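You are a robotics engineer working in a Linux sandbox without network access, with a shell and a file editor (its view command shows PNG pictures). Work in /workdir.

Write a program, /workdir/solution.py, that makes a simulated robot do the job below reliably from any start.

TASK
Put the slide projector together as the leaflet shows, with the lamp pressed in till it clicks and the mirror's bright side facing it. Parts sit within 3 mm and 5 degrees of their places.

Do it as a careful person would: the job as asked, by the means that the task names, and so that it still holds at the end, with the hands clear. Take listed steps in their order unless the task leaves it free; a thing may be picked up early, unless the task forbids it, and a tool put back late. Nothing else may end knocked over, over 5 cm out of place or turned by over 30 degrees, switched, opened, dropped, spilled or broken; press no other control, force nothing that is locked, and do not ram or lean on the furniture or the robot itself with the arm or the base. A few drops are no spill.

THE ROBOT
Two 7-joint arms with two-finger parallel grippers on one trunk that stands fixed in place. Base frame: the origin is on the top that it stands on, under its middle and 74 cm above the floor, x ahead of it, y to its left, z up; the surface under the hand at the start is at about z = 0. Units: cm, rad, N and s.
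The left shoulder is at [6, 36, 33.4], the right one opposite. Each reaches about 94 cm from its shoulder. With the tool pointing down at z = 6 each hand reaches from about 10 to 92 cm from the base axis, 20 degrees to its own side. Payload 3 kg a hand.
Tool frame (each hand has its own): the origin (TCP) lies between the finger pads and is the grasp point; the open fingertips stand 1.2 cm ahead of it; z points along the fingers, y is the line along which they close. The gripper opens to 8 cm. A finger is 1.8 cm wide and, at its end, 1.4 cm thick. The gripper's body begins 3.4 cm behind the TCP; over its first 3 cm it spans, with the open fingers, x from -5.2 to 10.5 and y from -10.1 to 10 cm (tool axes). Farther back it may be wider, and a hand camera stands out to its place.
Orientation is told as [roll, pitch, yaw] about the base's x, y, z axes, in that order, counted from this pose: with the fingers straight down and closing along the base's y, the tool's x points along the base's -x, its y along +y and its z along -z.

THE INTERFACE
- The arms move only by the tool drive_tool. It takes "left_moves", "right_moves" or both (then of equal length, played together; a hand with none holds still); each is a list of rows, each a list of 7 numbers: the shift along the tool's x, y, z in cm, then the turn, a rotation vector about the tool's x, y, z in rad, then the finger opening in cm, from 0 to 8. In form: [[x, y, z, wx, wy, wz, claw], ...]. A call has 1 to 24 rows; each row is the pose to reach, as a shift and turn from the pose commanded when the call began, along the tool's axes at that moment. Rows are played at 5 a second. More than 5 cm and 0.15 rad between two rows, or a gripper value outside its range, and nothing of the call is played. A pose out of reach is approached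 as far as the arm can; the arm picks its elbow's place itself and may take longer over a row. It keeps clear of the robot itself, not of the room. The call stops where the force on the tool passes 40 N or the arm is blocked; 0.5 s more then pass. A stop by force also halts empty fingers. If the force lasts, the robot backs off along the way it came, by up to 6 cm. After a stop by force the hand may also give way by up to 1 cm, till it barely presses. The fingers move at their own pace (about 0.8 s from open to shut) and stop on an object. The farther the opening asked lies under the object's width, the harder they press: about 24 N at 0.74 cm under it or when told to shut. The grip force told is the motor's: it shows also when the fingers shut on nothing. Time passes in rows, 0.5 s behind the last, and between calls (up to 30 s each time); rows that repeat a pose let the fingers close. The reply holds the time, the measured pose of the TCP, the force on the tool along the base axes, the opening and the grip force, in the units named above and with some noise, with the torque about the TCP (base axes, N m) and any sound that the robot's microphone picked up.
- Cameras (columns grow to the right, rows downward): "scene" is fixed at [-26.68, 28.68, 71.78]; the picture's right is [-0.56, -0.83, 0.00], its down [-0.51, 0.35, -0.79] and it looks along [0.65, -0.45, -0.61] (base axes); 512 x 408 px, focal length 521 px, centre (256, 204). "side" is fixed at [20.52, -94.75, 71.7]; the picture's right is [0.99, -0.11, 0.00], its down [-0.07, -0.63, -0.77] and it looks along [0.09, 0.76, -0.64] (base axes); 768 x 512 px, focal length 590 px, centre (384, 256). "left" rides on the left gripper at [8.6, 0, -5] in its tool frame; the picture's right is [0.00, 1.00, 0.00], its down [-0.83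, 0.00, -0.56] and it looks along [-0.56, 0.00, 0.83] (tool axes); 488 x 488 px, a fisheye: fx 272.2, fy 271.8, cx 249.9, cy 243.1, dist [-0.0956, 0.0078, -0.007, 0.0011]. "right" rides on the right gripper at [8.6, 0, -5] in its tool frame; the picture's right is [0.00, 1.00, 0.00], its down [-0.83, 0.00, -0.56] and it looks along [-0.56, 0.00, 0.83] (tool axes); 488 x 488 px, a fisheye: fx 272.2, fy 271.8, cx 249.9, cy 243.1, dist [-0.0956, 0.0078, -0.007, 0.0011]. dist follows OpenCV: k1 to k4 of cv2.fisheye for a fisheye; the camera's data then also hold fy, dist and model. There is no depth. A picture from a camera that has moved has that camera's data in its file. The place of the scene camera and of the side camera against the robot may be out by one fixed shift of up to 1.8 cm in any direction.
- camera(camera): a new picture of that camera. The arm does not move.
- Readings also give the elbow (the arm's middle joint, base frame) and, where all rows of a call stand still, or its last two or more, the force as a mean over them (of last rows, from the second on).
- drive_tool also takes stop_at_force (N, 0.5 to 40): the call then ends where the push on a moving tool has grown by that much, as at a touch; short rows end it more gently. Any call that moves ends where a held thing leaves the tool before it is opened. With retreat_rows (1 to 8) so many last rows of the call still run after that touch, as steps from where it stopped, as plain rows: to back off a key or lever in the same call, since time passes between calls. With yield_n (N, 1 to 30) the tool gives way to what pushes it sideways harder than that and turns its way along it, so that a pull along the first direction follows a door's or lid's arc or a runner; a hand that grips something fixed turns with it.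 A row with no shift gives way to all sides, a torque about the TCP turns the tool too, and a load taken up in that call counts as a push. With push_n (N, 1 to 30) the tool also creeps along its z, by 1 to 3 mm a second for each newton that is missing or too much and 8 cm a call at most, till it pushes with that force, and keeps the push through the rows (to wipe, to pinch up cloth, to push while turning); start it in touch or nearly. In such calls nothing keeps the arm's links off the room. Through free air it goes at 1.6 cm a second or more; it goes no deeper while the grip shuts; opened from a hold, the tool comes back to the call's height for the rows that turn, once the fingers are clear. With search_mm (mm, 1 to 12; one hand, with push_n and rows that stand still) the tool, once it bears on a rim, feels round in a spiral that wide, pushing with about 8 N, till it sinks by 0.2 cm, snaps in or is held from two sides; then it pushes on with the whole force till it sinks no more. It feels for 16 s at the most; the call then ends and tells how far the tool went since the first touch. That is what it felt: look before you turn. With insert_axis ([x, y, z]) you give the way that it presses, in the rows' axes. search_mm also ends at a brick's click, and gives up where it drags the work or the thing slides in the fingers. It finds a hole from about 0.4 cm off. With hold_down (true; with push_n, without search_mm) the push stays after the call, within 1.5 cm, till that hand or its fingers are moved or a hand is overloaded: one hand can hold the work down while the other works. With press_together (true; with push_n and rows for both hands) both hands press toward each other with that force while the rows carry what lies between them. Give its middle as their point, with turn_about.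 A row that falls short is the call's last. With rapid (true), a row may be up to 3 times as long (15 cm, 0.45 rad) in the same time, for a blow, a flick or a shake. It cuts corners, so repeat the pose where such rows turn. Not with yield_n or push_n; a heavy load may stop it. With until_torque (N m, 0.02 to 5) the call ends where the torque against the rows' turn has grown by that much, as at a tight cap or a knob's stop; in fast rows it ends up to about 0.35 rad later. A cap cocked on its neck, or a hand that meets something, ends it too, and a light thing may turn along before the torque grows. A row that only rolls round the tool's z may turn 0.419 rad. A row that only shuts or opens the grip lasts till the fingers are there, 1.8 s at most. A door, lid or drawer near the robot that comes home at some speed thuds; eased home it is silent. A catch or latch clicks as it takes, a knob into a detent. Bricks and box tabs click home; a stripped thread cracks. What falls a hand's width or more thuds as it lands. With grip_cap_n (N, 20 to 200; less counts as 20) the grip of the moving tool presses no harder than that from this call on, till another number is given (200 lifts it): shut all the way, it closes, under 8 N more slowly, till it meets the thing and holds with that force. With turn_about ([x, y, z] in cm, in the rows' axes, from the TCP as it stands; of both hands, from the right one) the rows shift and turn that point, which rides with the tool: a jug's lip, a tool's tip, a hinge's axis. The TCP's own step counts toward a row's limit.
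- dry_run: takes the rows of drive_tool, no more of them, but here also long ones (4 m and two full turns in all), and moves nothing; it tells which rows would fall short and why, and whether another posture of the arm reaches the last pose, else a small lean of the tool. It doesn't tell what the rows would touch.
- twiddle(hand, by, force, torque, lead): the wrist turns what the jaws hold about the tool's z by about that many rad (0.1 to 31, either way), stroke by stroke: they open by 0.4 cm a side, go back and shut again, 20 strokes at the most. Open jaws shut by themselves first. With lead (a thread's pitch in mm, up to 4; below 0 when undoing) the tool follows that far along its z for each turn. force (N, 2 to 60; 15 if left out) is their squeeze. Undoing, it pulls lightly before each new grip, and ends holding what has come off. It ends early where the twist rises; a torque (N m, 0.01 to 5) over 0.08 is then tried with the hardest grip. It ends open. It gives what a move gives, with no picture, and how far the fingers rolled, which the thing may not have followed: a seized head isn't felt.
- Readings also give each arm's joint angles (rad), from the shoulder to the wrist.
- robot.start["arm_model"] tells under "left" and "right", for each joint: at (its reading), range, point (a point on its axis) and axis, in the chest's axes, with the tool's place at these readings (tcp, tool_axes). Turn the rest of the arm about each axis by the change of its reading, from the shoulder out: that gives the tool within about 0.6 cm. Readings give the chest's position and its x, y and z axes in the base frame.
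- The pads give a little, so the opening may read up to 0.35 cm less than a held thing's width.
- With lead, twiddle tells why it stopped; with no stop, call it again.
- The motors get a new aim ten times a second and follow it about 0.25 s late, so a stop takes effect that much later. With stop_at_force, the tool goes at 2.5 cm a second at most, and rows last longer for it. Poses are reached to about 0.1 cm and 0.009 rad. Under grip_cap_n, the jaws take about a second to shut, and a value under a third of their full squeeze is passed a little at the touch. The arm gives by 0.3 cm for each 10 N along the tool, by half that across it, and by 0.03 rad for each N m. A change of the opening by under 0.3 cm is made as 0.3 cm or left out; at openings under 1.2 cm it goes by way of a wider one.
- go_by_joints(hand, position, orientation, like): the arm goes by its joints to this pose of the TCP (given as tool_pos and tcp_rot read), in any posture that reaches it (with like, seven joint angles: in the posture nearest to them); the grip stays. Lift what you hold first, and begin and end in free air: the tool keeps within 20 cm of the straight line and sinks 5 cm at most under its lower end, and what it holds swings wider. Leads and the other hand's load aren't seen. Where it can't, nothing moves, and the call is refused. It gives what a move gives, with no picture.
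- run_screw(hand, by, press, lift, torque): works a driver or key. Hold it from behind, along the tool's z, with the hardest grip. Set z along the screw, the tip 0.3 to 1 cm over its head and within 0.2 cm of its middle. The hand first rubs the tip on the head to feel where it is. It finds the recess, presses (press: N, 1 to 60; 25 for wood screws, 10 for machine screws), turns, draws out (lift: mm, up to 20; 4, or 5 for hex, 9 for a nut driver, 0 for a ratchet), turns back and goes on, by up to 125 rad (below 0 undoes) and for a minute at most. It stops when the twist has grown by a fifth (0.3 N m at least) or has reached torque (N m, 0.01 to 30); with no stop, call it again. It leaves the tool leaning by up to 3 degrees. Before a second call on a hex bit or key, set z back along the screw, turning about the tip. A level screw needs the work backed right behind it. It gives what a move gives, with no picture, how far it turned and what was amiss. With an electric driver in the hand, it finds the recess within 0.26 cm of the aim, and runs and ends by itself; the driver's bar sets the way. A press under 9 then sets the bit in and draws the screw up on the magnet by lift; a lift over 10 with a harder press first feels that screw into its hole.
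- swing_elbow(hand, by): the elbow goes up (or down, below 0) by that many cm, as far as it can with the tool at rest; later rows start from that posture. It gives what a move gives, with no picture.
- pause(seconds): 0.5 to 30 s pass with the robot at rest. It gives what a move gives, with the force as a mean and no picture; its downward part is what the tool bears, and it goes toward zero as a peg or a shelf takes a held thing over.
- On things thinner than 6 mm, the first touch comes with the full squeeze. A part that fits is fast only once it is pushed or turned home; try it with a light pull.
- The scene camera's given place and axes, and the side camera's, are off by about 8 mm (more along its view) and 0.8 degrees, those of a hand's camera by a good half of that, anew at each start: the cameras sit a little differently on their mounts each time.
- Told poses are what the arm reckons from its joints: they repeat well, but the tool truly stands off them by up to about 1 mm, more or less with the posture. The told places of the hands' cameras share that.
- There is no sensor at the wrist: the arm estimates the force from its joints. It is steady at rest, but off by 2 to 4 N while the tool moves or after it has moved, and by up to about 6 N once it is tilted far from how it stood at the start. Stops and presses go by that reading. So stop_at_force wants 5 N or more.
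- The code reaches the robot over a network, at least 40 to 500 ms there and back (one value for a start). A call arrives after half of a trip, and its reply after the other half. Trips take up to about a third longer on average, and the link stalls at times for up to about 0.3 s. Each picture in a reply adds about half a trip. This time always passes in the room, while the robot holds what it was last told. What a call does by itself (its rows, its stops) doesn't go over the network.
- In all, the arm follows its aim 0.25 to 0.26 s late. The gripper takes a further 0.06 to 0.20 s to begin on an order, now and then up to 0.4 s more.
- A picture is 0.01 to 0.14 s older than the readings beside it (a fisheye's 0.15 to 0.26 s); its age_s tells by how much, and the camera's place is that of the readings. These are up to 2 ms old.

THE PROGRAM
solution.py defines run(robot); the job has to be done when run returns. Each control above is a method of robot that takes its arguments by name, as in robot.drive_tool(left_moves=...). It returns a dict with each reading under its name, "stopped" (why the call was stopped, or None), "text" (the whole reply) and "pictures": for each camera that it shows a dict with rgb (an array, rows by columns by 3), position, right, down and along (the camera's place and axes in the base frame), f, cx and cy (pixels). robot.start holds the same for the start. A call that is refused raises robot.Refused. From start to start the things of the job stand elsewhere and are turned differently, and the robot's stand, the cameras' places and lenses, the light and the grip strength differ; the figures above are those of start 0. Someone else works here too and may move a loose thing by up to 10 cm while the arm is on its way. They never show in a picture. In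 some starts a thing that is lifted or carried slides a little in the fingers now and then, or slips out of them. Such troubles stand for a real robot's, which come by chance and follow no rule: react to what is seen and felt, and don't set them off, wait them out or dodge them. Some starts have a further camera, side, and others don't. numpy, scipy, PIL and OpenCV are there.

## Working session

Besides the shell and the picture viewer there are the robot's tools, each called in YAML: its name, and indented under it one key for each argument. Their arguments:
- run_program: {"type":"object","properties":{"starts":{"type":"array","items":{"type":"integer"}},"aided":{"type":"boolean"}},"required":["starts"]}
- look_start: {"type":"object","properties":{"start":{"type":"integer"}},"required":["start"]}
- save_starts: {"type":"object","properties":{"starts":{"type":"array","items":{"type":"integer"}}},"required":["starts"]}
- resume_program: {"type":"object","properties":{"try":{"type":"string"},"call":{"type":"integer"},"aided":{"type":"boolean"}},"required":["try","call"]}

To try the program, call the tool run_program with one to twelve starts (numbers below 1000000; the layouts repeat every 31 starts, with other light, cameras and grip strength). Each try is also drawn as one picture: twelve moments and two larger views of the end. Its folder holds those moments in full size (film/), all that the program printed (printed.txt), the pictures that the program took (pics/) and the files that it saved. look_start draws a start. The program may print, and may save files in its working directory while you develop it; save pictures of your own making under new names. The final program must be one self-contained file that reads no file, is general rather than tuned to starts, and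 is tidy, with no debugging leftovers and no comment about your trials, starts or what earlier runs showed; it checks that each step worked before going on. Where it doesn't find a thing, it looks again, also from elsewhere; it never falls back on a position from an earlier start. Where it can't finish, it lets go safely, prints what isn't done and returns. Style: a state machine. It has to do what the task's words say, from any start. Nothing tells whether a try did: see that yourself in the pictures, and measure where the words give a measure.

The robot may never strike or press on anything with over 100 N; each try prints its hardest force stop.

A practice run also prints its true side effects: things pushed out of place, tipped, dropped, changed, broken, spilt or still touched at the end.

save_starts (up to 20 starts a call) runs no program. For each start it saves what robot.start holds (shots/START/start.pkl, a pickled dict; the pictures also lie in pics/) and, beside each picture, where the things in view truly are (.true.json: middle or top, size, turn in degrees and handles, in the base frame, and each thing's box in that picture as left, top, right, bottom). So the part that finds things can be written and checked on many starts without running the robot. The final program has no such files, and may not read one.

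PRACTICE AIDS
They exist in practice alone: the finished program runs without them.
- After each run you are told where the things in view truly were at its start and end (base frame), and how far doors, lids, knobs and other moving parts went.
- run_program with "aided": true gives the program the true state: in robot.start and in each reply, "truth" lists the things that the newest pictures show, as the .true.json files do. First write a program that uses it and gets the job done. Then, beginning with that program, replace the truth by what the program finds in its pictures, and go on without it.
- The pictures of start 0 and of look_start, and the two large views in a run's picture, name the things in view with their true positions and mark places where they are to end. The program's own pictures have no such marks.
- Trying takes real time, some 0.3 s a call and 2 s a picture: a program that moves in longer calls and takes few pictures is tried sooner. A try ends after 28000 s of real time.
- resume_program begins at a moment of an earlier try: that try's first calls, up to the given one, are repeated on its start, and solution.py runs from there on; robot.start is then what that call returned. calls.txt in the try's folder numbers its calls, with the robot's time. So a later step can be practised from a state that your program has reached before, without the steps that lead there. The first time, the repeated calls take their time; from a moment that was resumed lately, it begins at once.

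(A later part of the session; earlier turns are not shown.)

```bash
cd /workdir; cat src/00_head.py src/10_kin.py src/25_things.py
```

```text
"""Assemble the slide projector with two 7-joint arms (units: cm, rad, N)."""
import collections
import contextlib
import dataclasses
import functools
import heapq
import itertools
import math

import cv2
import numpy as np
from scipy import ndimage
from scipy.spatial.transform import Rotation

EX, EY, EZ = np.eye(3)


# --------------------------------------------------------------------------
# Geometry: poses are 4 x 4 matrices in the base frame
# --------------------------------------------------------------------------

def unit(v):
    v = np.asarray(v, float)
    return v / (np.linalg.norm(v, axis=-1, keepdims=True) + 1e-12)


def pose(position=(0, 0, 0), rotation=None):
    T = np.eye(4)
    T[:3, 3] = position
    if rotation is not None:
        T[:3, :3] = rotation
    return T


def shift(x=0.0, y=0.0, z=0.0):
    return pose((x, y, z))


def turn(axis, angle):
    return pose(rotation=Rotation.from_rotvec(unit(axis) * angle).as_matrix())


def twist(x):
    """Pose from a shift and a rotation vector, or a stack of poses from a stack of them."""
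    x = np.asarray(x, float)
    T = np.tile(np.eye(4), x.shape[:-1] + (1, 1))
    T[..., :3, 3], T[..., :3, :3] = x[..., :3], Rotation.from_rotvec(x[..., 3:]).as_matrix()
    return T


def motions(**amounts):
    """A stack of poses, each made of shifts (x, y, z) and turns (rx, ry, rz) in the order given."""
    axes = dict(zip(('x', 'y', 'z', 'rx', 'ry', 'rz'), np.eye(6)))
    return functools.reduce(np.matmul, [twist(np.outer(values, axes[name])) for name, values in amounts.items()])


def untwist(T):
    return np.r_[T[:3, 3], Rotation.from_matrix(T[:3, :3]).as_rotvec()]


def inv(T):
    return pose(-T[:3, 3] @ T[:3, :3], T[:3, :3].T)


def apply(T, points):
    return np.asarray(points, float) @ T[:3, :3].T + T[:3, 3]


def frame(position, z, x_hint):
    """Pose with this z axis, and its x axis as near to x_hint as can be."""
    z = unit(z)
    y = unit(np.cross(z, x_hint))
    return pose(position, np.column_stack([np.cross(y, z), y, z]))


def between(A, B, s):
    """The pose at fraction s of the straight way from A to B."""
    return A @ twist(s * untwist(inv(A) @ B))


def gap(A, B):
    """Distance and angle between two poses."""
    x = untwist(inv(A) @ B)
    return np.linalg.norm(x[:3]), np.linalg.norm(x[3:])


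def heading(v):
    return math.atan2(v[1], v[0])


def flat(x, y, z, yaw):
    return shift(x, y, z) @ turn(EZ, yaw)


def boxes(*spans):
    """Boxes from (x0, x1, y0, y1, z0, z1): their poses and their half sizes."""
    spans = np.array(spans, float).reshape(-1, 3, 2)
    return (np.array([pose(c) for c in spans.mean(2)]).reshape(-1, 4, 4),
            np.abs(spans[..., 1] - spans[..., 0]) / 2)


def moved(T, solid):
    return T @ solid[0], solid[1]


def joined(solids):
    solids = [boxes()] + list(solids)
    return np.concatenate([s[0] for s in solids]), np.concatenate([s[1] for s in solids])


def in_frames(points, frames):
    """Each point in each of the frames."""
    axes = frames[:, :3, :3]
    local = points @ axes.transpose(1, 0, 2).reshape(3, -1) - np.einsum('bi,bij->bj', frames[:, :3, 3], axes).ravel()
    return local.reshape(*points.shape[:-1], len(frames), 3)


def point_gaps(points, solid):
    """Distance of each point from the nearest box, negative inside."""
    d = np.abs(in_frames(points, solid[0])) - solid[1]
    return (np.linalg.norm(np.maximum(d, 0), axis=-1) + np.minimum(d.max(-1), 0)).min(-1)


def box_gaps(poses, solid, obstacles, far=4.0):
    """Least gap (up to far) between a solid at each pose and the obstacles."""
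    A = poses[:, None] @ solid[0]
    B, half_b = obstacles
    local = in_frames(A[..., :3, 3], B)
    rough = np.linalg.norm(np.maximum(np.abs(local) - half_b, 0), axis=-1)
    n, a, b = np.nonzero(rough - np.linalg.norm(solid[1], axis=1)[:, None] < far)
    gaps = np.full(len(poses), float(far))
    if len(n):
        R = B[b, :3, :3].transpose(0, 2, 1) @ A[n, a, :3, :3]
        t, ha, hb, size = local[n, a, b], solid[1][a], half_b[b], np.abs(R)
        best = np.maximum(
            (np.abs(t) - hb - np.einsum('kij,kj->ki', size, ha)).max(1),
            (np.abs(np.einsum('ki,kij->kj', t, R)) - ha - np.einsum('ki,kij->kj', hb, size)).max(1))
        for i, j in itertools.product(range(3), repeat=2):
            i1, i2, j1, j2 = (i + 1) % 3, (i + 2) % 3, (j + 1) % 3, (j + 2) % 3
            apart = (np.abs(t[:, i2] * R[:, i1, j] - t[:, i1] * R[:, i2, j])
                     - hb[:, i1] * size[:, i2, j] - hb[:, i2] * size[:, i1, j]
                     - ha[:, j1] * size[:, i, j2] - ha[:, j2] * size[:, i, j1])
            length = np.hypot(R[:, i1, j], R[:, i2, j])
            best = np.maximum(best, np.where(length > 0.02, apart / (length + 1e-9), -np.inf))
        np.minimum.at(gaps, n, best)
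    return gaps


def cheapest(options, weigh, estimate, patience):
    """The (cost, result) of least cost among (cost, item) options, or None.

    weigh(item) gives (further cost, result) or None; estimate(item) is a quick guess at that
    further cost. Once there is a result, only so many more items are weighed.
    """
    queue = [(cost, k, cost, item, False) for k, (cost, item) in enumerate(options) if cost < math.inf]
    heapq.heapify(queue)
    best = None
    while queue and patience > 0 and queue[0][0] < (best[0] if best else math.inf):
        _, k, cost, item, estimated = heapq.heappop(queue)
        if not estimated:
            heapq.heappush(queue, (cost + estimate(item), k, cost, item, True))
            continue
        outcome = weigh(item)
        if outcome and (best is None or cost + outcome[0] < best[0]):
            best = cost + outcome[0], outcome[1]
        patience -= best is not None
    return best


# --------------------------------------------------------------------------
# The robot's body
# --------------------------------------------------------------------------

TOOL_DOWN = pose(rotation=np.diag([-1.0, 1.0, -1.0]))
HAND_CAMERA = frame((8.6, 0, -5), (-0.5603, 0, 0.8283), EY)

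# Per joint: link length, offset along the joint, twist (modified Denavit-Hartenberg).
LINKS = [(0, 0, 0), (0, 0, -90), (0, 31.6, 90), (8.25, 0, 90), (-8.25, 38.4, -90), (0, 0, 90), (8.8, 20.7, 90)]
JOINT_ZERO = np.array([0, 0, 0, 0, 0, math.pi, math.pi])

# Balls that cover the arm: link, centre in the link's frame, radius.
ARM_BALLS = np.array([
    (0, 0, 0, -30, 7), (0, 0, 0, -24, 7), (0, 0, 0, -18, 7), (0, 0, 0, -12, 6.8),
    (0, 0, -3, -5, 6.2), (0, 0, -7, 0, 6.2),
    (1, 0, 0, 7, 6.2), (1, 0, -6, 3, 6.2), (1, 0, -12, 0, 6.2), (1, 0, -18, 0, 6.2),
    (2, 1, 1, -7, 6.2), (2, 8.25, 5.5, 0, 6), (3, 0, 0, 5.5, 6), (3, -7, 6, 1, 6),
    (3, -8.25, 11, 0, 6), (4, 0, 0, -22, 6), (4, 0, 5, -17, 4.5), (4, 0, 8, -12, 3.6),
    (4, 0, 9, -7, 3.6), (4, 0, 8, 0, 5.2), (4, 0, 3, 0, 5.2), (5, 0, 0, 0.5, 5.2),
    (5, 8.8, 3.5, 0, 5), (5, 8.8, -1.5, 0, 5), (6, 0, 0, -14, 4.8)])


def hand_solid(*openings):
    """The gripper in the tool frame: fingers that sweep through the openings, body, brackets and camera."""
    inner, outer = min(openings) / 2, max(openings) / 2
    fingers = [(-x, x, s * (inner + y0), s * (outer + y1), z0, z1) for s in (-1, 1) for x, y0, y1, z0, z1 in
               ((0.9, 0, 1.45, -0.9, 1.2), (1.05, 0.5, 2.0, -1.9, -0.9), (1.1, 1.0, 2.65, -3.4, -1.9))]
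    body = boxes((-2.1, 2.1, -10.2, 10.2, -7, -3.4), (-3.2, 3.2, -10.4, 10.2, -12.5, -7),
                 (-5.3, -2, -1.9, 1.9, -8.2, -4.3), (3, 8.5, -1, 1, -10, -6),
                 (-4.4, 4.4, -4.4, 9.2, -16, -11.5))
    camera = moved(HAND_CAMERA, boxes((-2, 2, -1.8, 1.8, -3, 0.5)))
    return joined([boxes(*fingers), body, camera])


class Chain:
    """Kinematics of one arm; the methods take stacks of joint vectors."""

    def __init__(self, side, start):
        model = start['arm_model'][side]
        mirror = -1 if side == 'left' else 1
        self.sign = np.array([mirror, 1, mirror, -1, mirror, -1, mirror])
        self.shoulder = np.add(start['chest position'], model['point'][0])
        self.low, self.high = np.array(model['range']).T

    def links(self, q):
        angles = np.asarray(q, float) * self.sign + JOINT_ZERO
        T, frames = pose(self.shoulder), []
        for k, (a, d, alpha) in enumerate(LINKS):
            spin = np.tile(np.eye(4), angles.shape[:-1] + (1, 1))
            spin[..., 0, 0] = spin[..., 1, 1] = np.cos(angles[..., k])
            spin[..., 1, 0] = np.sin(angles[..., k])
            spin[..., 0, 1] = -spin[..., 1, 0]
            ca, sa = math.cos(math.radians(alpha)), math.sin(math.radians(alpha))
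            T = T @ np.array([[1, 0, 0, a], [0, ca, -sa, -sa * d], [0, sa, ca, ca * d], [0, 0, 0, 1]]) @ spin
            frames.append(T)
        return np.stack(frames, -3)

    def tool(self, q):
        return self.links(q)[..., 6, :, :]

    def balls(self, q):
        F = self.links(q)[..., ARM_BALLS[:, 0].astype(int), :, :]
        return np.einsum('...bij,bj->...bi', F[..., :3, :3], ARM_BALLS[:, 1:4]) + F[..., :3, 3]

    def slack(self, q):
        """How far the joints are from their limits."""
        return np.minimum(q - self.low, self.high - q).min(-1)

    def postures(self, T, samples=200):
        """Joint vectors that reach the tool pose, sampled along the last joint."""
        last = np.linspace(self.low[6] + 0.1, self.high[6] - 0.1, samples)
        angle = np.tile(last * self.sign[6] + math.pi, 2)[:, None]
        branch = np.repeat([1.0, -1.0], samples)[:, None]
        x, y, z, p = T[:3].T
        x6 = np.cos(angle) * x - np.sin(angle) * y
        z6 = np.sin(angle) * x + np.cos(angle) * y
        back = self.shoulder - (p - 20.7 * z - 8.8 * x6)
        span = np.linalg.norm(back, axis=1, keepdims=True)
        upper, fore = math.hypot(31.6, 8.25), math.hypot(38.4, 8.25)
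        with np.errstate(invalid='ignore'):
            inner = np.arccos((upper ** 2 + fore ** 2 - span ** 2) / (2 * upper * fore))
            lean = np.arccos((fore ** 2 + span ** 2 - upper ** 2) / (2 * fore * span)) + math.atan2(8.25, 38.4)
            a, b = (back * x6).sum(1, keepdims=True), -(back @ z)[:, None]
            sixth = np.arctan2(a, b) + branch * np.arccos(-span * np.cos(lean) / np.hypot(a, b))
        fourth = math.pi + math.atan2(8.25, 31.6) + math.atan2(8.25, 38.4) - inner
        z5 = np.sin(sixth) * x6 - np.cos(sixth) * z
        z4 = unit(np.cross(back, z5))
        x4 = np.cross(z5, z4)
        fifth = np.arctan2((z6 * x4).sum(1), (z6 * z4).sum(1))
        x3 = np.cos(fourth) * x4 + np.sin(fourth) * z5
        z3 = np.cos(fourth) * z5 - np.sin(fourth) * x4
        found = []
        for s in (1, -1):
            first = np.arctan2(s * z3[:, 1], s * z3[:, 0])
            z2 = np.stack([-np.sin(first), np.cos(first), 0 * first], 1)
            third = np.arctan2((z2 * x3).sum(1), -(z2 * z4).sum(1))
            found.append(np.column_stack([first, s * np.arccos(np.clip(z3[:, 2], -1, 1)), third,
                                          -fourth, fifth, sixth, angle]))
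        q = (np.concatenate(found) - JOINT_ZERO) * self.sign
        middle = (self.low + self.high) / 2
        q = (q[np.isfinite(q).all(1)] - middle + math.pi) % math.tau - math.pi + middle
        return q[self.slack(q) > 0]

    def follow(self, q, poses):
        """Joint vectors along the tool's straight way through the poses, with the least joint motion."""
        path, begin = [], self.tool(q)
        for end in poses:
            distance, angle = gap(begin, end)
            count = max(1, math.ceil(max(distance / 1.5, angle / 0.1)))
            for k in range(1, count + 1):
                goal = between(begin, end, k / count)
                for _ in range(2):
                    F = self.links(q)
                    axes = F[:, :3, 2] * self.sign[:, None]
                    J = np.vstack([np.cross(axes, F[6, :3, 3] - F[:, :3, 3]).T / 30, axes.T])
                    error = np.r_[(goal - F[6])[:3, 3] / 30, untwist(goal @ inv(F[6]))[3:]]
                    q = q + J.T @ np.linalg.solve(J @ J.T + 1e-4 * np.eye(6), error)
                path.append(q)
            begin = end
        return np.array(path) if gap(self.tool(q), begin)[0] < 0.1 else None


# --------------------------------------------------------------------------
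# The kit: what its parts look like, how they rest and where they can be held
# --------------------------------------------------------------------------

ALONG_X = turn(EY, math.pi / 2)
HALF_TURN = turn(EZ, math.pi)
SPINS = [turn(EZ, k * math.tau / 24) for k in range(24)]

# A rough grasp is only good for shifting a part out of a tight corner.
Grasp = collections.namedtuple('Grasp', 'pose width cost rough', defaults=[False])


@dataclasses.dataclass(eq=False)
class Kind:
    name: str
    shape: Shape
    solid: tuple                # boxes to keep clear of
    colour: str                 # the colour that gives it away ...
    span: float                 # ... within this distance of its origin
    girth: float                # the size of its finest feature
    rests: tuple = (np.eye(4),)  # how it may stand on the table, the usual way first
    level: float = 0.0          # the likely height of what it stands on
    play: tuple = (0.05, 0.003, 0.003)  # how far height and tilt may differ from that
    axis: int = 0               # its axis that points the way it is turned
    twins: tuple = (np.eye(4),)  # turns that leave it the same
    grasps: tuple = ()
    bulk: tuple = ()            # of a round part: its width, its length and how far the fingers may pass its axis

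    @property
    def round(self):
        return self.axis == 2


@dataclasses.dataclass(eq=False)
class Thing:
    kind: Kind
    pose: np.ndarray
    fitted: bool = False

    @property
    def solid(self):
        return moved(self.pose, self.kind.solid)


def holds(point, approach, closing, *more):
    """The two grasps, half a turn apart, that come in along approach and close along closing."""
    return [Grasp(frame(point, approach, s * np.cross(closing, approach)), *more) for s in (1, -1)]


def leaning(angle):
    return np.array([math.sin(angle), 0, -math.cos(angle)])


def across(height, angle, depth):
    """The point and approach of a grasp whose fingertips reach so deep beyond a round body's axis."""
    back = max(0, 1.2 * math.sin(angle) + 0.9 * abs(math.cos(angle)) - depth)
    return (-back, 0, height), leaning(angle)


def rough_holds(width, length, depth, count, random):
    """Random grasps of a round body that lies on its side: skewed across it, or from end to end."""
    draw = lambda *spans: (random.triangular(-1, 0, 1, (count, len(spans))) * spans).T
    height, lean, skew, roll, short = draw(0.48 * length, 1.2, 0.95, 0.6, 0.8)
    back = np.maximum(0, 1.2 * np.cos(lean) + 0.9 * np.abs(np.sin(lean)) - depth + np.abs(short))
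    sideways = (EY, motions(z=height, rz=roll, rx=skew, x=-back, ry=lean), (width + 1.8 * np.abs(np.sin(skew))) / np.cos(skew),
                0.1 * height ** 2 + 4 * skew ** 2 + 2 * np.abs(short))
    aside, lean, skew, roll, short = draw(0.7, 1.2, 0.2, 0.25, 0.8)
    endways = (EZ, motions(rz=lean, rx=skew, ry=roll, x=depth - 1.2 - np.abs(short), y=aside), np.full(count, length),
               0.8 + 2 * np.abs(aside) + 5 * np.abs(skew) + 2 * np.abs(short))
    return [Grasp(T @ grasp.pose, round(4 * span) / 4, cost, True) for closing, *family in (sideways, endways)
            for grasp in holds((0, 0, 0), EX, closing, 0, 0) for T, span, cost in zip(*family) if span < 7]


def plate(name, colour, thickness, twins=(np.eye(4), HALF_TURN)):
    t = thickness / 2
    shape = Shape(block(colour, -t, t, -2.8, 2.8, -3, 2.8), block(colour, -t, t, -1.2, 1.2, 2.7, 4),
                  drum(None, -t - 0.03, t + 0.03, 2.25, at=ALONG_X))
    grasps = []
    for angle in (0, 0.3, -0.3, 0.6, -0.6):
        for height, cost in ((1.25, 0), (2, 1.2), (2.8, 2.2)):
            grasps += holds((0, 0, height), leaning(angle), EY, 5.6, cost + 2 * abs(angle))
    for angle, (height, cost) in itertools.product((0, 0.15, -0.15, 0.3, -0.3, 0.6, -0.6), ((4, 3), (4.3, 3.8))):
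        grasps += holds((0, 0, height), leaning(angle)[[1, 0, 2]], EX, thickness, cost + 2 * abs(angle))
    for height, angle, side in itertools.product((0, 1.5, 2.5), (0.8, 1.0, 1.3, 1.57, 1.9), (np.eye(4), HALF_TURN)):
        grasps += [grasp._replace(pose=side @ grasp.pose)
                   for grasp in holds(*across(height, angle, t - 0.18), EY, 5.6, 4 + 0.2 * height)]
    rests = shift(z=3), shift(z=t) @ ALONG_X, shift(z=t) @ ALONG_X @ HALF_TURN
    return Kind(name, shape, boxes((-t, t, -2.8, 2.8, -3, 2.8), (-t, t, -1.2, 1.2, 2.8, 4)), colour, 3.5, 3.2,
                rests[:4 - len(twins)], 0.8, (0.3, 0.04, 0.04), twins=twins, grasps=grasps)


def lamp():
    shape = Shape(drum('brass', -3.32, -1.52, 0.95), drum('grey', -1.52, -0.9, 0.95, 1.29),
                  drum('grey', -0.9, 2.3, 1.29), drum('black', 2.3, 2.95, 1.25, 1.11),
                  drum('black', 2.95, 3.33, 1.11, 0.45), step=0.25)
    grasps = [grasp for height, angle in itertools.product((1.2, 0.4, 1.8), np.radians((0, 25, 40, 45, 55, 63, 68)))
              for grasp in holds(*across(height, angle, 1.05), EY, 2.5, 0.3 * abs(height - 1.2))]
    return Kind('lamp', shape, boxes((-1.3, 1.3, -1.3, 1.3, -1.3, 3.35), (-0.9, 0.9, -0.9, 0.9, -3.35, -1.3)),
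                'brass', 3.5, 2.6, (shift(z=1.3) @ ALONG_X, shift(z=3.33)), 0.4, (0.5, 0.12, 0.12), 2, SPINS, grasps,
                (2.5, 6.7, 1.05))


def barrel():
    shape = Shape(drum('black', -3.3, 1.65, 1.8), drum('grey', -1.5, -0.76, 2.05), drum('grey', 1.65, 3.38, 2.15),
                  drum('black', 3.38, 3.41, 1.78), step=0.25)
    grasps = [grasp for depth, angle in itertools.product((1.7, 1.2, 0.7), np.radians(range(45, 136, 15)))
              for grasp in holds(*across(2.6, angle, depth), EY, 4.3, 2 * max(0, 1.2 - depth))]
    rests = shift(z=2.15) @ ALONG_X, shift(z=3.38), shift(z=3.38) @ ALONG_X @ ALONG_X
    return Kind('lens barrel', shape, boxes((-2.1, 2.1, -2.1, 2.1, -3.4, 3.4)), 'black', 2.0, 3.6,
                rests, 0.4, (0.5, 0.12, 0.12), 2, SPINS, grasps, (4.2, 6.8, 1.2))


def hood():
    shape = Shape(block('cream', -8.54, 8.54, -3.48, 3.48, -3.9, 3.75), drum('black', 3.75, 5.95, 1.7, at=shift(-3.7)),
                  drum(None, 8.5, 8.57, 1.9, at=shift(z=-0.9) @ ALONG_X))
    grasps = [grasp for x, angle in itertools.product((0, 2), (0, 0.3, -0.3, 0.55, -0.55))
              for grasp in holds((x, 0, 2.95), leaning(angle), EY, 7.0, 0.3 * x + 2 * abs(angle))]
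    grasps += [Grasp(shift(-3.7) @ spin @ frame((0, 0, 5.3), leaning(angle), EX), 3.4, 2.5 + 2 * abs(angle), True)
               for spin, angle in itertools.product(SPINS[::2], (0, 0.35, -0.35))]
    return Kind('hood', shape, boxes((-8.55, 8.55, -3.5, 3.5, -3.9, 3.8), (-5.4, -2, -1.7, 1.7, 3.8, 6.2)), 'black',
                5.0, 5.0, (shift(z=3.9),), 0.5, (0.6, 0.12, 0.12), grasps=grasps)


def bed():
    fittings = [(x0, x1, s * 2.3, s * 3.2, 2.3, 5) for x0, x1 in ((-13.1, 3.3), (5.1, 7.3)) for s in (-1, 1)]
    fittings += [(9.25, 13, -2.35, 2.35, 2.3, 3.6), (9.25, 13, -2.35, -1.8, 2.3, 5.7), (9.25, 13, 1.8, 2.35, 2.3, 5.7)]
    shape = Shape(block('grey', -15.5, 15.5, -5.5, 5.5, 0, 2.1), block('grey', -15.5, 15.5, -5.5, 5.5, 2.1, 2.4, 0.3),
                  drum('grey', 2.3, 3.3, 1.6, at=shift(-8.6)),
                  *(block('grey', -13.04, 3.24, y - 0.15, y + 0.15, 2.3, 4.7) for y in (-3.02, 3.02)),
                  *(block(None, *span[:2], *sorted(span[2:4]), *span[4:]) for span in fittings[2:]),
                  step=0.5, halo_below=2.5)
    solid = boxes((-15.5, 15.5, -5.5, 5.5, 0, 2.4), (-10.2, -7, -1.6, 1.6, 2.4, 3.4), *fittings)
    return Kind('bed', shape, solid, 'grey', 2.0, 8.0)


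def board(name, half_width, holder, racks=()):
    cheeks = [(x + side - 0.25, x + side + 0.25, y - 2.25, y + 2.25, 0.7, 2.2) for x, y in racks for side in (-0.85, 0.85)]
    shape = Shape(block('board', -half_width, half_width, -15, 15, 0, 0.8),
                  block('grey', -4.5, 4.5, -14.85, -13.65, 0.7, 0.83), *(block(None, *span) for span in cheeks), step=0.7)
    solid = boxes((-half_width, half_width, -15, 15, 0, 0.8), holder,
                  *((x - 1.4, x + 1.4, y - 2.25, y + 2.25, 0, 2.2) for x, y in racks))
    return Kind(name, shape, solid, 'board', 6.0, 8.0, axis=1)


def leaflet():
    colour, corners = block('grey', 0, 0.1, -21, 21, 0, 29.7)
    solid = moved(turn(EY, 0.47), boxes((0, 14, -21.3, 21.3, -0.3, 30)))
    return Kind('leaflet', Shape((colour, apply(turn(EY, 0.47), corners)), step=1.0), solid, 'grey', 4.0, 12.0)


LEAFLET, BED, LAMP, HOOD, BARREL = leaflet(), bed(), lamp(), hood(), barrel()
MIRROR = plate('mirror', 'blue', 0.8, twins=(np.eye(4),))
CONDENSER = plate('condenser', 'black', 1.2)
FILTER = plate('heat filter', 'green', 0.6)
CARRIER = plate('slide carrier', 'red', 0.9)
HOOD_BOARD = board('hood board', 10, (-2.6, 1.5, -9.6, -4.6, 0, 3.4))
GLASS_BOARD = board('glass board', 8, (-5.5, -2.5, -10.5, -7.5, 0, 1.8),
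                    racks=((4, -9), (4, 0), (4, 9), (-4, 0), (-4, 9)))

LEVELS = (0, 0.8, 2.4)

# The leaflet's steps: each part and its place in the bed's frame, whose x is the light's way.
STEPS = [(LAMP, shift(-8.6, 0, 5.78)),
         (MIRROR, shift(-12.2, 0, 5.4)),
         (CONDENSER, shift(-4.8, 0, 5.4)),
         (CONDENSER, shift(2.2, 0, 5.4)),
         (FILTER, shift(-1.3, 0, 5.4)),
         (HOOD, shift(-4.9, 0, 6.3)),
         (CARRIER, shift(6.2, 0, 5.4)),
         (BARREL, shift(11.85, 0, 5.4) @ ALONG_X)]


def squared(kind, T):
    """The same pose of a round part, with its x axis pointing down as far as it can."""
    return frame(T[:3, 3], T[:3, 2], -EZ if abs(T[2, 2]) < 0.9 else EX) if kind.round else T


def levelled(kind, T):
    """The nearest pose in which a thing rests squarely on the table, on a board or on the bed."""
    T = squared(kind, T)
    rest = max(kind.rests, key=lambda rest: rest[2, :3] @ T[2, :3])
    upright = Rotation.align_vectors([EZ], [T[:3, :3] @ rest[2, :3]])[0].as_matrix()
    height = min(np.add(LEVELS, rest[2, 3]), key=lambda z: abs(z - T[2, 3]))
    return pose((*T[:2, 3], height), upright @ T[:3, :3])


def misfit(kind, A, B):
    """Distance and angle between two poses of a part, its symmetry aside."""
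    if kind.round:
        return gap(A, B)[0], math.acos(np.clip(A[:3, 2] @ B[:3, 2], -1, 1))
    return min((gap(A @ twin, B) for twin in kind.twins), key=lambda pair: pair[1])
```

```bash
cd /workdir; cat src/20_vision.py src/28_scene.py
```

```text
# --------------------------------------------------------------------------
# Seeing: coloured shapes are matched to the pictures of the hand cameras
# --------------------------------------------------------------------------

# Per shade: mean and spread of redness, yellowness and brightness (all logarithmic), against the table's wood.
COLOURS = {
    'table': [((0.005, 0.02, -0.15), (0.022, 0.05, 0.4)), ((0.01, 0.06, -1.0), (0.035, 0.07, 0.35))],
    'board': [((-0.05, -0.055, 0.05), (0.016, 0.04, 0.4))],
    'cream': [((-0.075, -0.19, 0.2), (0.02, 0.05, 0.35))],
    'brass': [((-0.25, 0.6, -0.45), (0.1, 0.28, 0.45))],
    'grey': [((-0.05, -0.32, 0.05), (0.035, 0.055, 0.4))],
    'black': [((-0.015, -0.3, -1.05), (0.04, 0.1, 0.4)), ((0.0, -0.08, -1.55), (0.045, 0.13, 0.3))],
    'red': [((0.8, -0.1, -0.6), (0.2, 0.13, 0.45))],
    'green': [((-0.75, 0.08, -0.6), (0.22, 0.11, 0.4))],
    'blue': [((-0.05, -0.85, -0.62), (0.08, 0.14, 0.4))],
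}
ANY = len(COLOURS)
WOOD = (0.1, 0.44, 4.65)


def block(colour, x0, x1, y0, y1, z0, z1, bevel=0.0):
    corners = lambda b, z: [(x0 + b, y0 + b, z), (x1 - b, y0 + b, z), (x1 - b, y1 - b, z), (x0 + b, y1 - b, z)]
    return colour, np.array([corners(0, z0), corners(bevel, z1)], float)


def drum(colour, z0, z1, r0, r1=None, at=np.eye(4)):
    angles = np.arange(20) * math.tau / 20
    ring = lambda r, z: np.column_stack([r * np.cos(angles), r * np.sin(angles), np.full(20, z)])
    return colour, apply(at, [ring(r0 * 1.006, z0), ring((r1 or r0) * 1.006, z1)])


class Hull:
    """Convex pieces, each bounded by planes, for casting rays at."""

    def __init__(self, normals, offsets, firsts):
        self.normals, self.offsets, self.firsts = normals, offsets, firsts

    @classmethod
    def around(cls, solid):
        frames, half = solid
        axes = frames[:, :3, :3].transpose(0, 2, 1)
        normals = np.concatenate([axes, -axes], 1)
        offsets = np.einsum('bij,bj->bi', normals, frames[:, :3, 3]) + np.tile(half, 2)
        return cls(normals.reshape(-1, 3), offsets.ravel(), np.arange(len(half)) * 6)

    def cast(self, eye, rays):
        """The distance to the first hit of each ray (inf for none) and the plane that is hit."""
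        slope = rays @ self.normals.T
        reach = (self.offsets - self.normals @ eye) / np.where(np.abs(slope) < 1e-9, 1e-9, slope)
        entering = np.where(slope < -1e-9, reach, -np.inf)
        enter = np.maximum.reduceat(entering, self.firsts, axis=1)
        leave = np.minimum.reduceat(np.where(slope < -1e-9, np.inf, reach), self.firsts, axis=1)
        depth = np.where((enter < leave) & (enter > 0), enter, np.inf).min(1)
        return depth, (entering == depth[:, None]).argmax(1)


class Shape(Hull):
    """What a thing looks like: coloured pieces, with points on their faces, their edges and in a halo around."""

    def __init__(self, *pieces, step=0.35, halo_below=math.inf):
        normals, offsets, firsts, colours, triangles, edges = [], [], [], [], [], []
        for colour, (lower, upper) in pieces:
            first, n = len(normals), len(lower)
            firsts.append(first)
            faces = [np.array([lower[k], lower[(k + 1) % n], upper[(k + 1) % n], upper[k]]) for k in range(n)]
            for face in faces + [lower[::-1], upper]:
                triangles += [(len(normals), face[0], face[k], face[k + 1]) for k in range(1, len(face) - 1)]
                normals.append(unit(np.cross(face[1] - face[0], face[2] - face[1])))
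                offsets.append(normals[-1] @ face[0])
                colours.append(list(COLOURS).index(colour) if colour else ANY)
            for k, (a, b, c, d) in enumerate(faces if colour else []):
                for p, q, other in ((a, b, n), (d, c, n + 1), (b, c, (k + 1) % n)):
                    count = max(1, round(np.linalg.norm(q - p) / step))
                    edges += [(p + (q - p) * (i + 0.5) / count, unit(q - p), normals[first + k],
                               normals[first + other], [colours[-1]] * 3) for i in range(count)]
        super().__init__(np.array(normals), np.array(offsets), np.array(firsts))
        self.pieces, self.colours = pieces, np.array(colours)
        *self.edges, hues = np.array(edges).transpose(1, 0, 2)
        self.corners = np.concatenate([piece[1].reshape(-1, 3) for piece in pieces])
        self.spots = self.sprinkle(triangles)
        points, _, first, second = self.edges
        outward = unit(first + second)
        outermost = (outward @ self.corners.T).max(1) < (points * outward).sum(1) + 0.3
        pick = np.random.default_rng(0).permutation(np.flatnonzero(outermost & (points[:, 2] < halo_below)))
        self.halo = (points + 1.8 * step * outward)[pick], first[pick], second[pick], hues[pick, 0].astype(int)

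    def sprinkle(self, triangles, count=4000):
        """Points, normals and colours on the outer faces; small patches get more than their share."""
        random = np.random.default_rng(0)
        plane, a, b, c = (np.array(column) for column in zip(*triangles))
        area = np.linalg.norm(np.cross(b - a, c - a), axis=1)
        weight = area / np.sqrt(np.bincount(self.colours[plane], area))[self.colours[plane]]
        pick = random.choice(len(area), count, p=weight / weight.sum())
        points = np.einsum('ni,inj->nj', random.dirichlet([1.6] * 3, count), np.array([a, b, c])[:, pick])
        plane = plane[pick]
        outside = (points + 0.02 * self.normals[plane]) @ self.normals.T - self.offsets
        keep = (np.maximum.reduceat(outside, self.firsts, axis=1).min(1) > 0) & (self.colours[plane] != ANY)
        return points[keep], self.normals[plane[keep]], self.colours[plane[keep]]


class View:
    """A fisheye picture from a hand's camera, with the colour of each pixel judged."""

    def __init__(self, arm, picture):
        self.arm, self.tool = arm, arm.tool
        left, _, right = np.linalg.svd(np.column_stack([picture[k] for k in ('right', 'down', 'along')]))
        self.told = pose(picture['position'], left @ right)
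        self.focal = np.array([picture['f'], picture['fy']])
        self.centre = np.array([picture['cx'], picture['cy']])
        self.angles = np.linspace(0, 1.2, 300)
        self.radii = self.angles * np.polyval([*picture['dist'][::-1], 1], self.angles ** 2)
        self.rgb = picture['rgb'].astype(np.float32)
        self.size = np.array(self.rgb.shape[1::-1])
        self.robot = Hull.around(arm.in_sight())
        self.judge_colours()

    def judge_colours(self):
        light = np.log(cv2.GaussianBlur(self.rgb, (0, 0), 0.7) + 3)
        tint = light @ np.array([[1, 0, 1 / 3], [-1.5, 1, 1 / 3], [0.5, -1, 1 / 3]], np.float32)
        wood = tint[(np.abs(tint - WOOD) < (0.06, 0.15, 1.1)).all(2)]
        if len(wood) > 5000:
            self.arm.wood = np.median(wood, axis=0)
        self.tint = tint - self.arm.wood
        odds = [sum((1 + (((self.tint - mean) / spread) ** 2).sum(2) / 6) ** -4.5 / np.prod(spread)
                    for mean, spread in shades) for shades in COLOURS.values()]
        odds = np.dstack(odds + [np.full(tint.shape[:2], 0.05)])
        self.chance = (odds / odds.sum(2, keepdims=True)).astype(np.float32)

    @property
    def pose(self):
        return self.told @ self.arm.mount

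    def pixels(self, points):
        """Pixel places of points given in the camera's frame."""
        across = np.hypot(points[..., 0], points[..., 1]) + 1e-9
        radius = np.interp(np.arctan2(across, points[..., 2]), self.angles, self.radii)
        return points[..., :2] * (radius / across)[..., None] * self.focal + self.centre

    def rays(self, pixels):
        """Directions of pixels in the camera's frame."""
        xy = (pixels - self.centre) / self.focal
        angle = np.interp(np.linalg.norm(xy, axis=-1), self.radii, self.angles)[..., None]
        return np.concatenate([unit(xy) * np.sin(angle), np.cos(angle)], -1)

    def shows(self, pixels):
        return (np.linalg.norm(pixels - self.centre, axis=-1) < 0.475 * self.size.min())

    def open_depth(self, pixels, others):
        """How far the pixels can see before the robot or another thing is in the way."""
        C = self.pose
        rays = self.rays(pixels) @ C[:3, :3].T
        depth = self.robot.cast(C[:3, 3], rays)[0]
        for thing in others:
            shape, into = thing.kind.shape, inv(thing.pose)
            eye, turned = apply(into, C[:3, 3]), rays @ into[:3, :3].T
            near = np.linalg.norm(np.cross(turned, eye), axis=1) < np.linalg.norm(shape.corners, axis=1).max()
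            depth[near] = np.minimum(depth[near], shape.cast(eye, turned[near])[0])
        return np.where(self.shows(pixels), depth, 0)

    def shows_well(self, thing, others, within=27):
        """Whether a thing is near, and mostly in sight."""
        local = apply(inv(self.pose) @ thing.pose, thing.kind.shape.spots[0][:60])
        distance = np.linalg.norm(local, axis=1)
        return distance.mean() < within and np.mean(self.open_depth(self.pixels(local), others) > distance) > 0.7

    def depth_map(self, others, cell=6):
        grid = np.stack(np.meshgrid(*(np.arange(cell / 2, size + cell, cell) for size in self.size)), -1)
        depth = self.open_depth(grid.reshape(-1, 2), others).reshape(grid.shape[:2])
        return np.repeat(np.repeat(depth, cell, 0), cell, 1)

    def likeness(self, shape, poses, count, depth):
        """For each pose: the shape's colour and all that is in sight, on its faces and just around it."""
        into = inv(self.pose) @ poses
        turned = into[:, :3, :3].transpose(0, 2, 1)
        sums = []
        for points, *normals, colours in ([part[:count] for part in group] for group in (shape.spots, shape.halo)):
            points = points @ turned + into[:, None, :3, 3]
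            distance = np.linalg.norm(points, axis=-1)
            facing = [-np.einsum('nki,nki->nk', normal @ turned, points) / distance for normal in normals]
            weight = np.maximum(facing[0], 0) if len(facing) == 1 else facing[0] * facing[1] < 0.05
            x, y = np.moveaxis(np.clip(self.pixels(points) + 0.5, 0, self.size - 1).astype(int), -1, 0)
            weight = weight * (distance < depth[y, x] + 0.7)
            sums += [(weight * self.chance[y, x, colours]).sum(1), weight.sum(1)]
        return np.array(sums)

    def outline(self, shape, T, others):
        """The shape's edges in sight: points, their pixels, directions across, colours on both sides."""
        into = inv(self.pose) @ T
        eye = inv(into)[:3, 3]
        points, along, first, second = shape.edges
        front = [((eye - points) * normal).sum(1) > 0 for normal in (first, second)]
        keep = (front[0] != front[1]) | front[0] & ((first * second).sum(1) < 0.9)
        points, along = points[keep], along[keep]
        distance = np.linalg.norm(points - eye, axis=1)
        pixels = self.pixels(apply(into, points))
        along = self.pixels(apply(into, points + 0.01 * along)) - pixels
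        across = unit(along)[:, ::-1] * (1, -1)
        keep = shape.cast(eye, unit(points - eye))[0] > distance - 0.12
        keep &= np.linalg.norm(along, axis=1) * distance > 0.004 * self.focal[0]
        points, pixels, across, distance = points[keep], pixels[keep], across[keep], distance[keep]
        sides, keep = [], True
        for side in (-1, 1):
            depth, plane = shape.cast(eye, self.rays(pixels + 1.2 * side * across) @ into[:3, :3])
            sides.append((np.minimum(depth, 1e3), np.where(depth < 1e3, shape.colours[plane], -1), plane))
            keep &= self.open_depth(pixels + 2 * side * across, others) > distance - 0.5
        (depth_a, colour_a, plane_a), (depth_b, colour_b, plane_b) = sides
        crease = (shape.normals[plane_a] * shape.normals[plane_b]).sum(1) < 0.3
        keep &= (colour_a != colour_b) | (np.abs(depth_a - depth_b) > 1) | crease & (depth_a < 1e3)
        keep &= (colour_a != ANY) & (colour_b != ANY)
        return points[keep], pixels[keep], across[keep], np.column_stack([colour_a, colour_b])[keep]

    def find_edges(self, pixels, across, colours, reach):
        """How far from each expected edge the likeliest real one lies, and how clear it is (0 to 1)."""
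        steps = np.arange(-math.ceil(reach) - 3, math.ceil(reach) + 3.1, 0.5)
        line = pixels[:, None] + steps[:, None] * across[:, None]
        beside = across[:, None, ::-1] * (1, -1)
        profile = sum(cv2.remap(self.rgb, (line + k * beside).astype(np.float32), None, cv2.INTER_LINEAR)
                      for k in (-1.5, 0, 1.5)) / 3
        profile = profile @ np.array([[0.5, 2, 0], [0.5, -2, 2], [0.5, 0, -2]]) / (profile.mean((1, 2)) + 25)[:, None, None]
        change = np.linalg.norm(profile[:, 7:-3] - profile[:, 3:-7], axis=2)
        x, y = np.moveaxis(np.clip(line + 0.5, 0, self.size - 1).astype(int), -1, 0)
        fits = np.zeros_like(change)
        for side, colour in zip((1, -1), colours.T):
            chance = ndimage.uniform_filter1d(self.chance[y, x, colour[:, None]], 3)
            fits = np.maximum(fits, side * (chance[:, :-10] - chance[:, 10:]) * (colour >= 0)[:, None])
        fits = np.where((colours[:, 0] == colours[:, 1])[:, None], 0.5, 0.25 + 0.75 * fits)
        clear = (fits * change / (change + 0.12))[:, 1:-1]
        before, peak, after, steps = change[:, :-2], change[:, 1:-1], change[:, 2:], steps[6:-6]
        clear *= (peak >= before) & (peak > after)
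        best = np.arange(len(clear)), np.argmax(clear * np.exp(-0.7 * (steps / reach) ** 2), axis=1)
        lean = (after - before)[best] / ((2 * peak - before - after)[best] + 1e-9)
        return steps[best[1]] + 0.25 * np.clip(lean, -1, 1), clear[best]


def refine(shape, T, views, others, spread, about=None, reaches=(6, 4, 2.5, 1.5), calibrate=False):
    """Fit a pose to the edges in the views; return it and how well it fits (0 to 1).

    spread is how far it may be off in the frame `about`; with calibrate the camera's mount is fitted too.
    """
    about = pose(T[:3, 3]) if about is None else about
    arm, mount = views[0].arm, views[0].arm.mount
    spread = np.r_[spread, [0.4, 0.4, 1.0, 0.008, 0.008, 0.008] if calibrate else []]
    x, quality = np.zeros(len(spread)), 0.0
    place = lambda x: about @ twist(x[:6]) @ inv(about) @ T
    for reach in reaches:
        marks = []
        for view in views:
            points, pixels, across, colours = view.outline(shape, place(x), others)
            if len(points) > 5:
                offset, clear = view.find_edges(pixels, across, colours, reach)
                marks.append((view, points, pixels + offset[:, None] * across, across, clear))
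        if not marks:
            return T, 0.0

        def misses(x):
            result = []
            for view, points, found, across, _ in marks:
                camera = view.told @ mount @ twist(x[6:]) if calibrate else view.pose
                result.append(((view.pixels(apply(inv(camera) @ place(x), points)) - found) * across).sum(1))
            return np.concatenate(result)

        clear = np.concatenate([mark[4] for mark in marks])
        miss = misses(x)
        J = np.column_stack([misses(x + step) - miss for step in 1e-4 * np.eye(len(x))]) / 1e-4
        step = np.zeros(len(x))
        for tolerance in np.linspace(reach, 0.35 * reach, 6):
            weight = clear * min(1, 100 / len(clear)) / (1 + ((miss + J @ step) / tolerance) ** 2)
            step = np.linalg.solve((J.T * weight) @ J + np.diag(spread ** -2.0),
                                   -(J.T * weight) @ miss - x / spread ** 2)
        x = x + step
        quality = np.mean(clear / (1 + (miss + J @ step) ** 4))
        if calibrate:
            arm.mount = mount @ twist(x[6:])
    return place(x), quality


class Matcher:
    """Rates poses of a shape by the colours that the views show there."""

    def __init__(self, shape, views, others):
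        self.shape, self.views, self.others = shape, views, others
        self.depths = [view.depth_map(others) for view in views]
        self.random = np.random.default_rng(0)

    def rate(self, poses, count=120):
        rates = []
        for part in np.array_split(poses, 1 + len(poses) * count // 200000):
            right, faces, spilt, around = sum(view.likeness(self.shape, part, count, depth)
                                              for view, depth in zip(self.views, self.depths))
            rates.append(right / (faces + 0.03 * count) * (1 - 0.9 * (spilt + 0.01 * count) / (around + 0.02 * count)))
        return np.concatenate(rates)

    def near_colour(self, points, colour, radius):
        """Which points have that colour near them in each view that shows them."""
        shown, near = 0, 0
        for view, depth in zip(self.views, self.depths):
            away = ndimage.distance_transform_edt(view.chance[..., list(COLOURS).index(colour)] < 0.6)
            local = apply(inv(view.pose), points)
            distance = np.linalg.norm(local, axis=1)
            x, y = np.clip(view.pixels(local), 0, view.size - 1).astype(int).T
            seen = distance < depth[y, x]
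            shown, near = shown + seen, near + seen * (away[y, x] * distance < radius * view.focal[0])
        return near > 0.5 * shown

    def polish(self, T, spread, about=None, rounds=7):
        """Climb from a pose to a better one by ever smaller random steps; nothing sinks into the table."""
        about = pose(T[:3, 3]) if about is None else about
        x = np.zeros(6)
        for k in range(rounds):
            tries = x + self.random.normal(size=(90, 6)) * spread * 0.75 ** k
            poses = about @ twist(tries) @ inv(about) @ T
            sunk = -(poses[:, 2, :3] @ self.shape.corners.T).min(1) - poses[:, 2, 3]
            rates = self.rate(poses) - 0.003 * ((tries / spread) ** 2).sum(1) - 0.3 * np.maximum(sunk - 0.1, 0)
            x = tries[np.argsort(-rates)[:9]].mean(0)
        return about @ twist(x) @ inv(about) @ T

    def settle(self, T, spread, about=None, reaches=(5, 3, 2, 1.5)):
        """Fit to the edges; return the pose and its merit from colours and edges together."""
        T, quality = refine(self.shape, T, self.views, self.others, spread, about, reaches)
        return T, math.sqrt(quality * self.rate(T[None], 400)[0])

    def best_near(self, starts, spread, about=None):
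        """The best fit, and its merit, from some poses, each taken as it is and polished."""
        starts = [*starts, *(self.polish(T, spread, about) for T in starts)]
        return max((self.settle(T, spread, about) for T in starts), key=lambda fit: fit[1])

    def vacant(self, poses):
        """Which poses are not taken by another thing."""
        points = self.shape.spots[0][:12] @ poses[:, :3, :3].transpose(0, 2, 1) + poses[:, None, :3, 3]
        taken = joined([boxes((0, 1, 0, 1, -99, -98))] + [thing.solid for thing in self.others])
        return (point_gaps(points, taken) < 0.4).mean(1) < 0.6

    def search(self, kind, rests, area):
        """The best pose, and its merit, of a kind that rests somewhere in the area (x0, x1, y0, y1)."""
        step = 0.25 * kind.girth
        grid = np.stack(np.meshgrid(np.arange(*area[:2], step), np.arange(*area[2:], step), [0.0]), -1).reshape(-1, 3)
        poses = [np.zeros((0, 4, 4))]
        for rest in rests:
            places = grid[self.near_colour(grid + rest[:3, 3], kind.colour, kind.span)]
            turned = np.array([turn(EZ, yaw) @ rest for yaw in np.arange(24) * math.tau / 24])
            poses.append(np.tile(turned, (len(places), 1, 1)))
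            poses[-1][:, :3, 3] += np.repeat(places, 24, axis=0)
        poses = np.concatenate(poses)
        poses = poses[np.argsort(-self.rate(poses, 30))[:3000]]
        poses = poses[self.vacant(poses)][:1500]
        poses = poses[np.argsort(-self.rate(poses))]
        found = []
        for _ in range(12):
            if not len(poses) or len(found) == 6:
                break
            T = self.polish(poses[0], np.array([step, step, *kind.play[:3], 0.2]))
            if self.vacant(T[None])[0]:
                found.append((self.rate(T[None], 400)[0], T))
            alike = np.linalg.norm(poses[:, :3, 3] - poses[0, :3, 3], axis=1) < 2.5 * step
            poses = poses[~(alike & (poses[:, :3, kind.axis] @ poses[0, :3, kind.axis] > 0.8))]
        fits = [self.settle(T, [step, step, *kind.play, 0.2]) for rate, T in found
                if rate >= 0.8 * max(rate for rate, _ in found)]
        return max((fit for fit in fits if self.vacant(fit[0][None])[0]), key=lambda fit: fit[1], default=(None, 0.0))


# --------------------------------------------------------------------------
# What stands where
# --------------------------------------------------------------------------

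WORK_AREA = (4, 72, -76, 36)
LEAST_MERIT = 0.33


def around(point, radius):
    return point[0] - radius, point[0] + radius, point[1] - radius, point[1] + radius


class Scene:
    """The things found so far."""

    def __init__(self):
        self.things = []

    def others(self, *left_out):
        return [thing for thing in self.things if thing not in left_out]

    def obstacles(self, *left_out):
        return joined(thing.solid for thing in self.others(*left_out))

    def loose(self, kind=None):
        """The parts that are not fitted yet, all of them or those of one kind."""
        return [thing for thing in self.things if thing.kind.grasps and not thing.fitted and kind in (None, thing.kind)]

    def find(self, kind, views, area=WORK_AREA, anyhow=False, least=LEAST_MERIT):
        """Search the views for one more thing of a kind, standing as usual or anyhow; return it, or None."""
        rests = [shift(z=kind.level) @ kind.rests[0]]
        if anyhow:
            rests = [shift(z=level) @ rest for rest in kind.rests for level in LEVELS]
        T, merit = Matcher(kind.shape, views, self.things).search(kind, rests, area)
        if merit < least:
            return None
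        self.things.append(Thing(kind, squared(kind, T)))
        return self.things[-1]

    def follow(self, part, views):
        """Fit a loose part to views, at rest or else leaning; tell whether it is still about where it was."""
        kind, others = part.kind, self.others(part)
        matcher = Matcher(kind.shape, views, others)
        T, merit = matcher.best_near([part.pose], np.array([0.3, 0.3, 0.3, 0.06, 0.06, 0.08]))
        at_rest = matcher.best_near([levelled(kind, T)], np.array([0.3, 0.3, 0.02, 0.004, 0.004, 0.08]))
        if at_rest[1] > 0.93 * merit:
            T, merit = at_rest
        if merit < LEAST_MERIT:
            return False
        part.pose = squared(kind, T)
        if kind is MIRROR and sum(bright_side(part.pose, view, others) for view in views) < -0.2:
            part.pose = part.pose @ HALF_TURN
        return True

    def follow_held(self, view, rough, known):
        """Fit the grip of the part in the view's own hand, as it was or else slid; tell whether it is seen there.

        A grip that is known from earlier views is only changed if the part has slid.
        """
        arm, part = view.arm, view.arm.held
        matcher = Matcher(part.kind.shape, [view], self.others(part))
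        spread = np.array([0.6, 0.1, 0.6, 0.1, 0.25, 0.3] if rough else [0.6, 0.04, 0.6, 0.015, 0.15, 0.015])
        T, merit = matcher.best_near([part.pose, shift(z=-1.2) @ part.pose], spread, arm.tool)
        if merit < 1.3 * LEAST_MERIT:
            swung = matcher.best_near([shift(z=-drop) @ arm.tool @ turn(EY, angle) @ arm.grip
                                       for drop in (0, 2) for angle in (-1, -0.5, 0.5, 1)], spread, arm.tool)
            if swung[1] > max(LEAST_MERIT, 1.15 * merit):
                T, merit = swung
        firm = matcher.settle(part.pose, [0.1, 0.04, 0.1, 0.008, 0.015, 0.008], arm.tool)
        if firm[1] > 0.9 * merit - 0.02:
            T, merit = part.pose if known else firm[0], firm[1]
        if merit < 0.5 * LEAST_MERIT:
            return False
        if part.kind.round:
            T = frame(T[:3, 3], T[:3, 2], part.pose[:3, 0])
        if part.kind is MIRROR and bright_side(T, view, self.others(part)) < -0.2:
            T = T @ HALF_TURN
        part.pose, arm.grip = T, inv(arm.tool) @ T
        return True

    def follow_bed(self, views, anywhere=False):
        """Fit the bed with the parts on it to views, near its place or anywhere about; move them if it has shifted."""
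        bed, *_ = whole = [thing for thing in self.things if thing.kind is BED or thing.fitted]
        into, others, starts = inv(bed.pose), self.others(*whole), [bed.pose]
        shape = Shape(*((colour, apply(into @ thing.pose, corners)) for thing in whole
                        for colour, corners in thing.kind.shape.pieces), step=0.5, halo_below=2.5)
        if anywhere:
            T, merit = Matcher(shape, views, others).search(BED, BED.rests, around(bed.pose[:, 3], 13))
            starts += [flat(*T[:2, 3], 0, heading(s * T[:, 0])) for s in (1, -1) if merit]
        spread = [0.4, 0.4, 0.003, 0.0003, 0.0003, 0.03]
        fits = [refine(shape, T, views, others, spread, T, (8, 5, 3, 2, 1.5)) for T in starts]
        T, quality = max(fits, key=lambda fit: fit[1])
        distance, angle = gap(T, bed.pose)
        if quality > 0.3 and distance + 12 * angle > 0.2:
            for thing in whole:
                thing.pose = T @ into @ thing.pose

    def update(self, view, wanted=None):
        """Follow the wanted part and those that a view shows well; one that has gone is searched for nearby.

        Any but the wanted part is left where it was unless it is clearly seen elsewhere.
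        """
        gone = [part for part in self.loose() if (part is wanted or view.shows_well(part, self.others(part)))
                and not self.follow(part, [view])]
        self.things = self.others(*gone)
        for part in gone:
            least = LEAST_MERIT if part is wanted else 1.3 * LEAST_MERIT
            found = self.find(part.kind, [view], around(part.pose[:, 3], 13), True, least)
            if not (found and self.follow(found, [view])):
                self.things = self.others(found) + ([] if part is wanted else [part])

    def clear_spots(self, obstacles, bed, count=5):
        """Places on the bare table, near the bed, with room around them."""
        grid = np.stack(np.meshgrid(np.arange(16, bed[0, 3] + 26, 2), np.arange(-48, 49, 2) + bed[1, 3], [0]), -1)
        grid = grid.reshape(-1, 3)
        room = point_gaps(grid + EZ / 2, joined([obstacles, STAND, FENCE]))
        merit = np.minimum(room, 11) - 0.08 * np.linalg.norm(grid - bed[:3, 3], axis=1)
        spots = []
        while len(spots) < count:
            spots.append(grid[np.argmax(merit)])
            merit[np.linalg.norm(grid - spots[-1], axis=1) < 13] = -np.inf
        return spots


def bright_side(T, view, others):
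    """From 1 where the view shows the mirror's bright side to be its +x side, to -1 for its -x side."""
    eye = apply(inv(T), view.pose[:3, 3])
    side = np.sign(eye[0])
    window = apply(T, [(0.45 * side, y, z) for y in np.linspace(-1.2, 1.2, 7) for z in np.linspace(-0.8, 1.4, 7)])
    local = apply(inv(view.pose), window)
    pixels = view.pixels(local)
    seen = view.open_depth(pixels, others) > np.linalg.norm(local, axis=1)
    if seen.mean() < 0.4 or abs(unit(eye)[0]) < 0.25:
        return 0.0
    x, y = (pixels[seen] + 0.5).astype(int).T
    return side * (1 - 2 * view.chance[y, x, list(COLOURS).index('blue')].mean())
```

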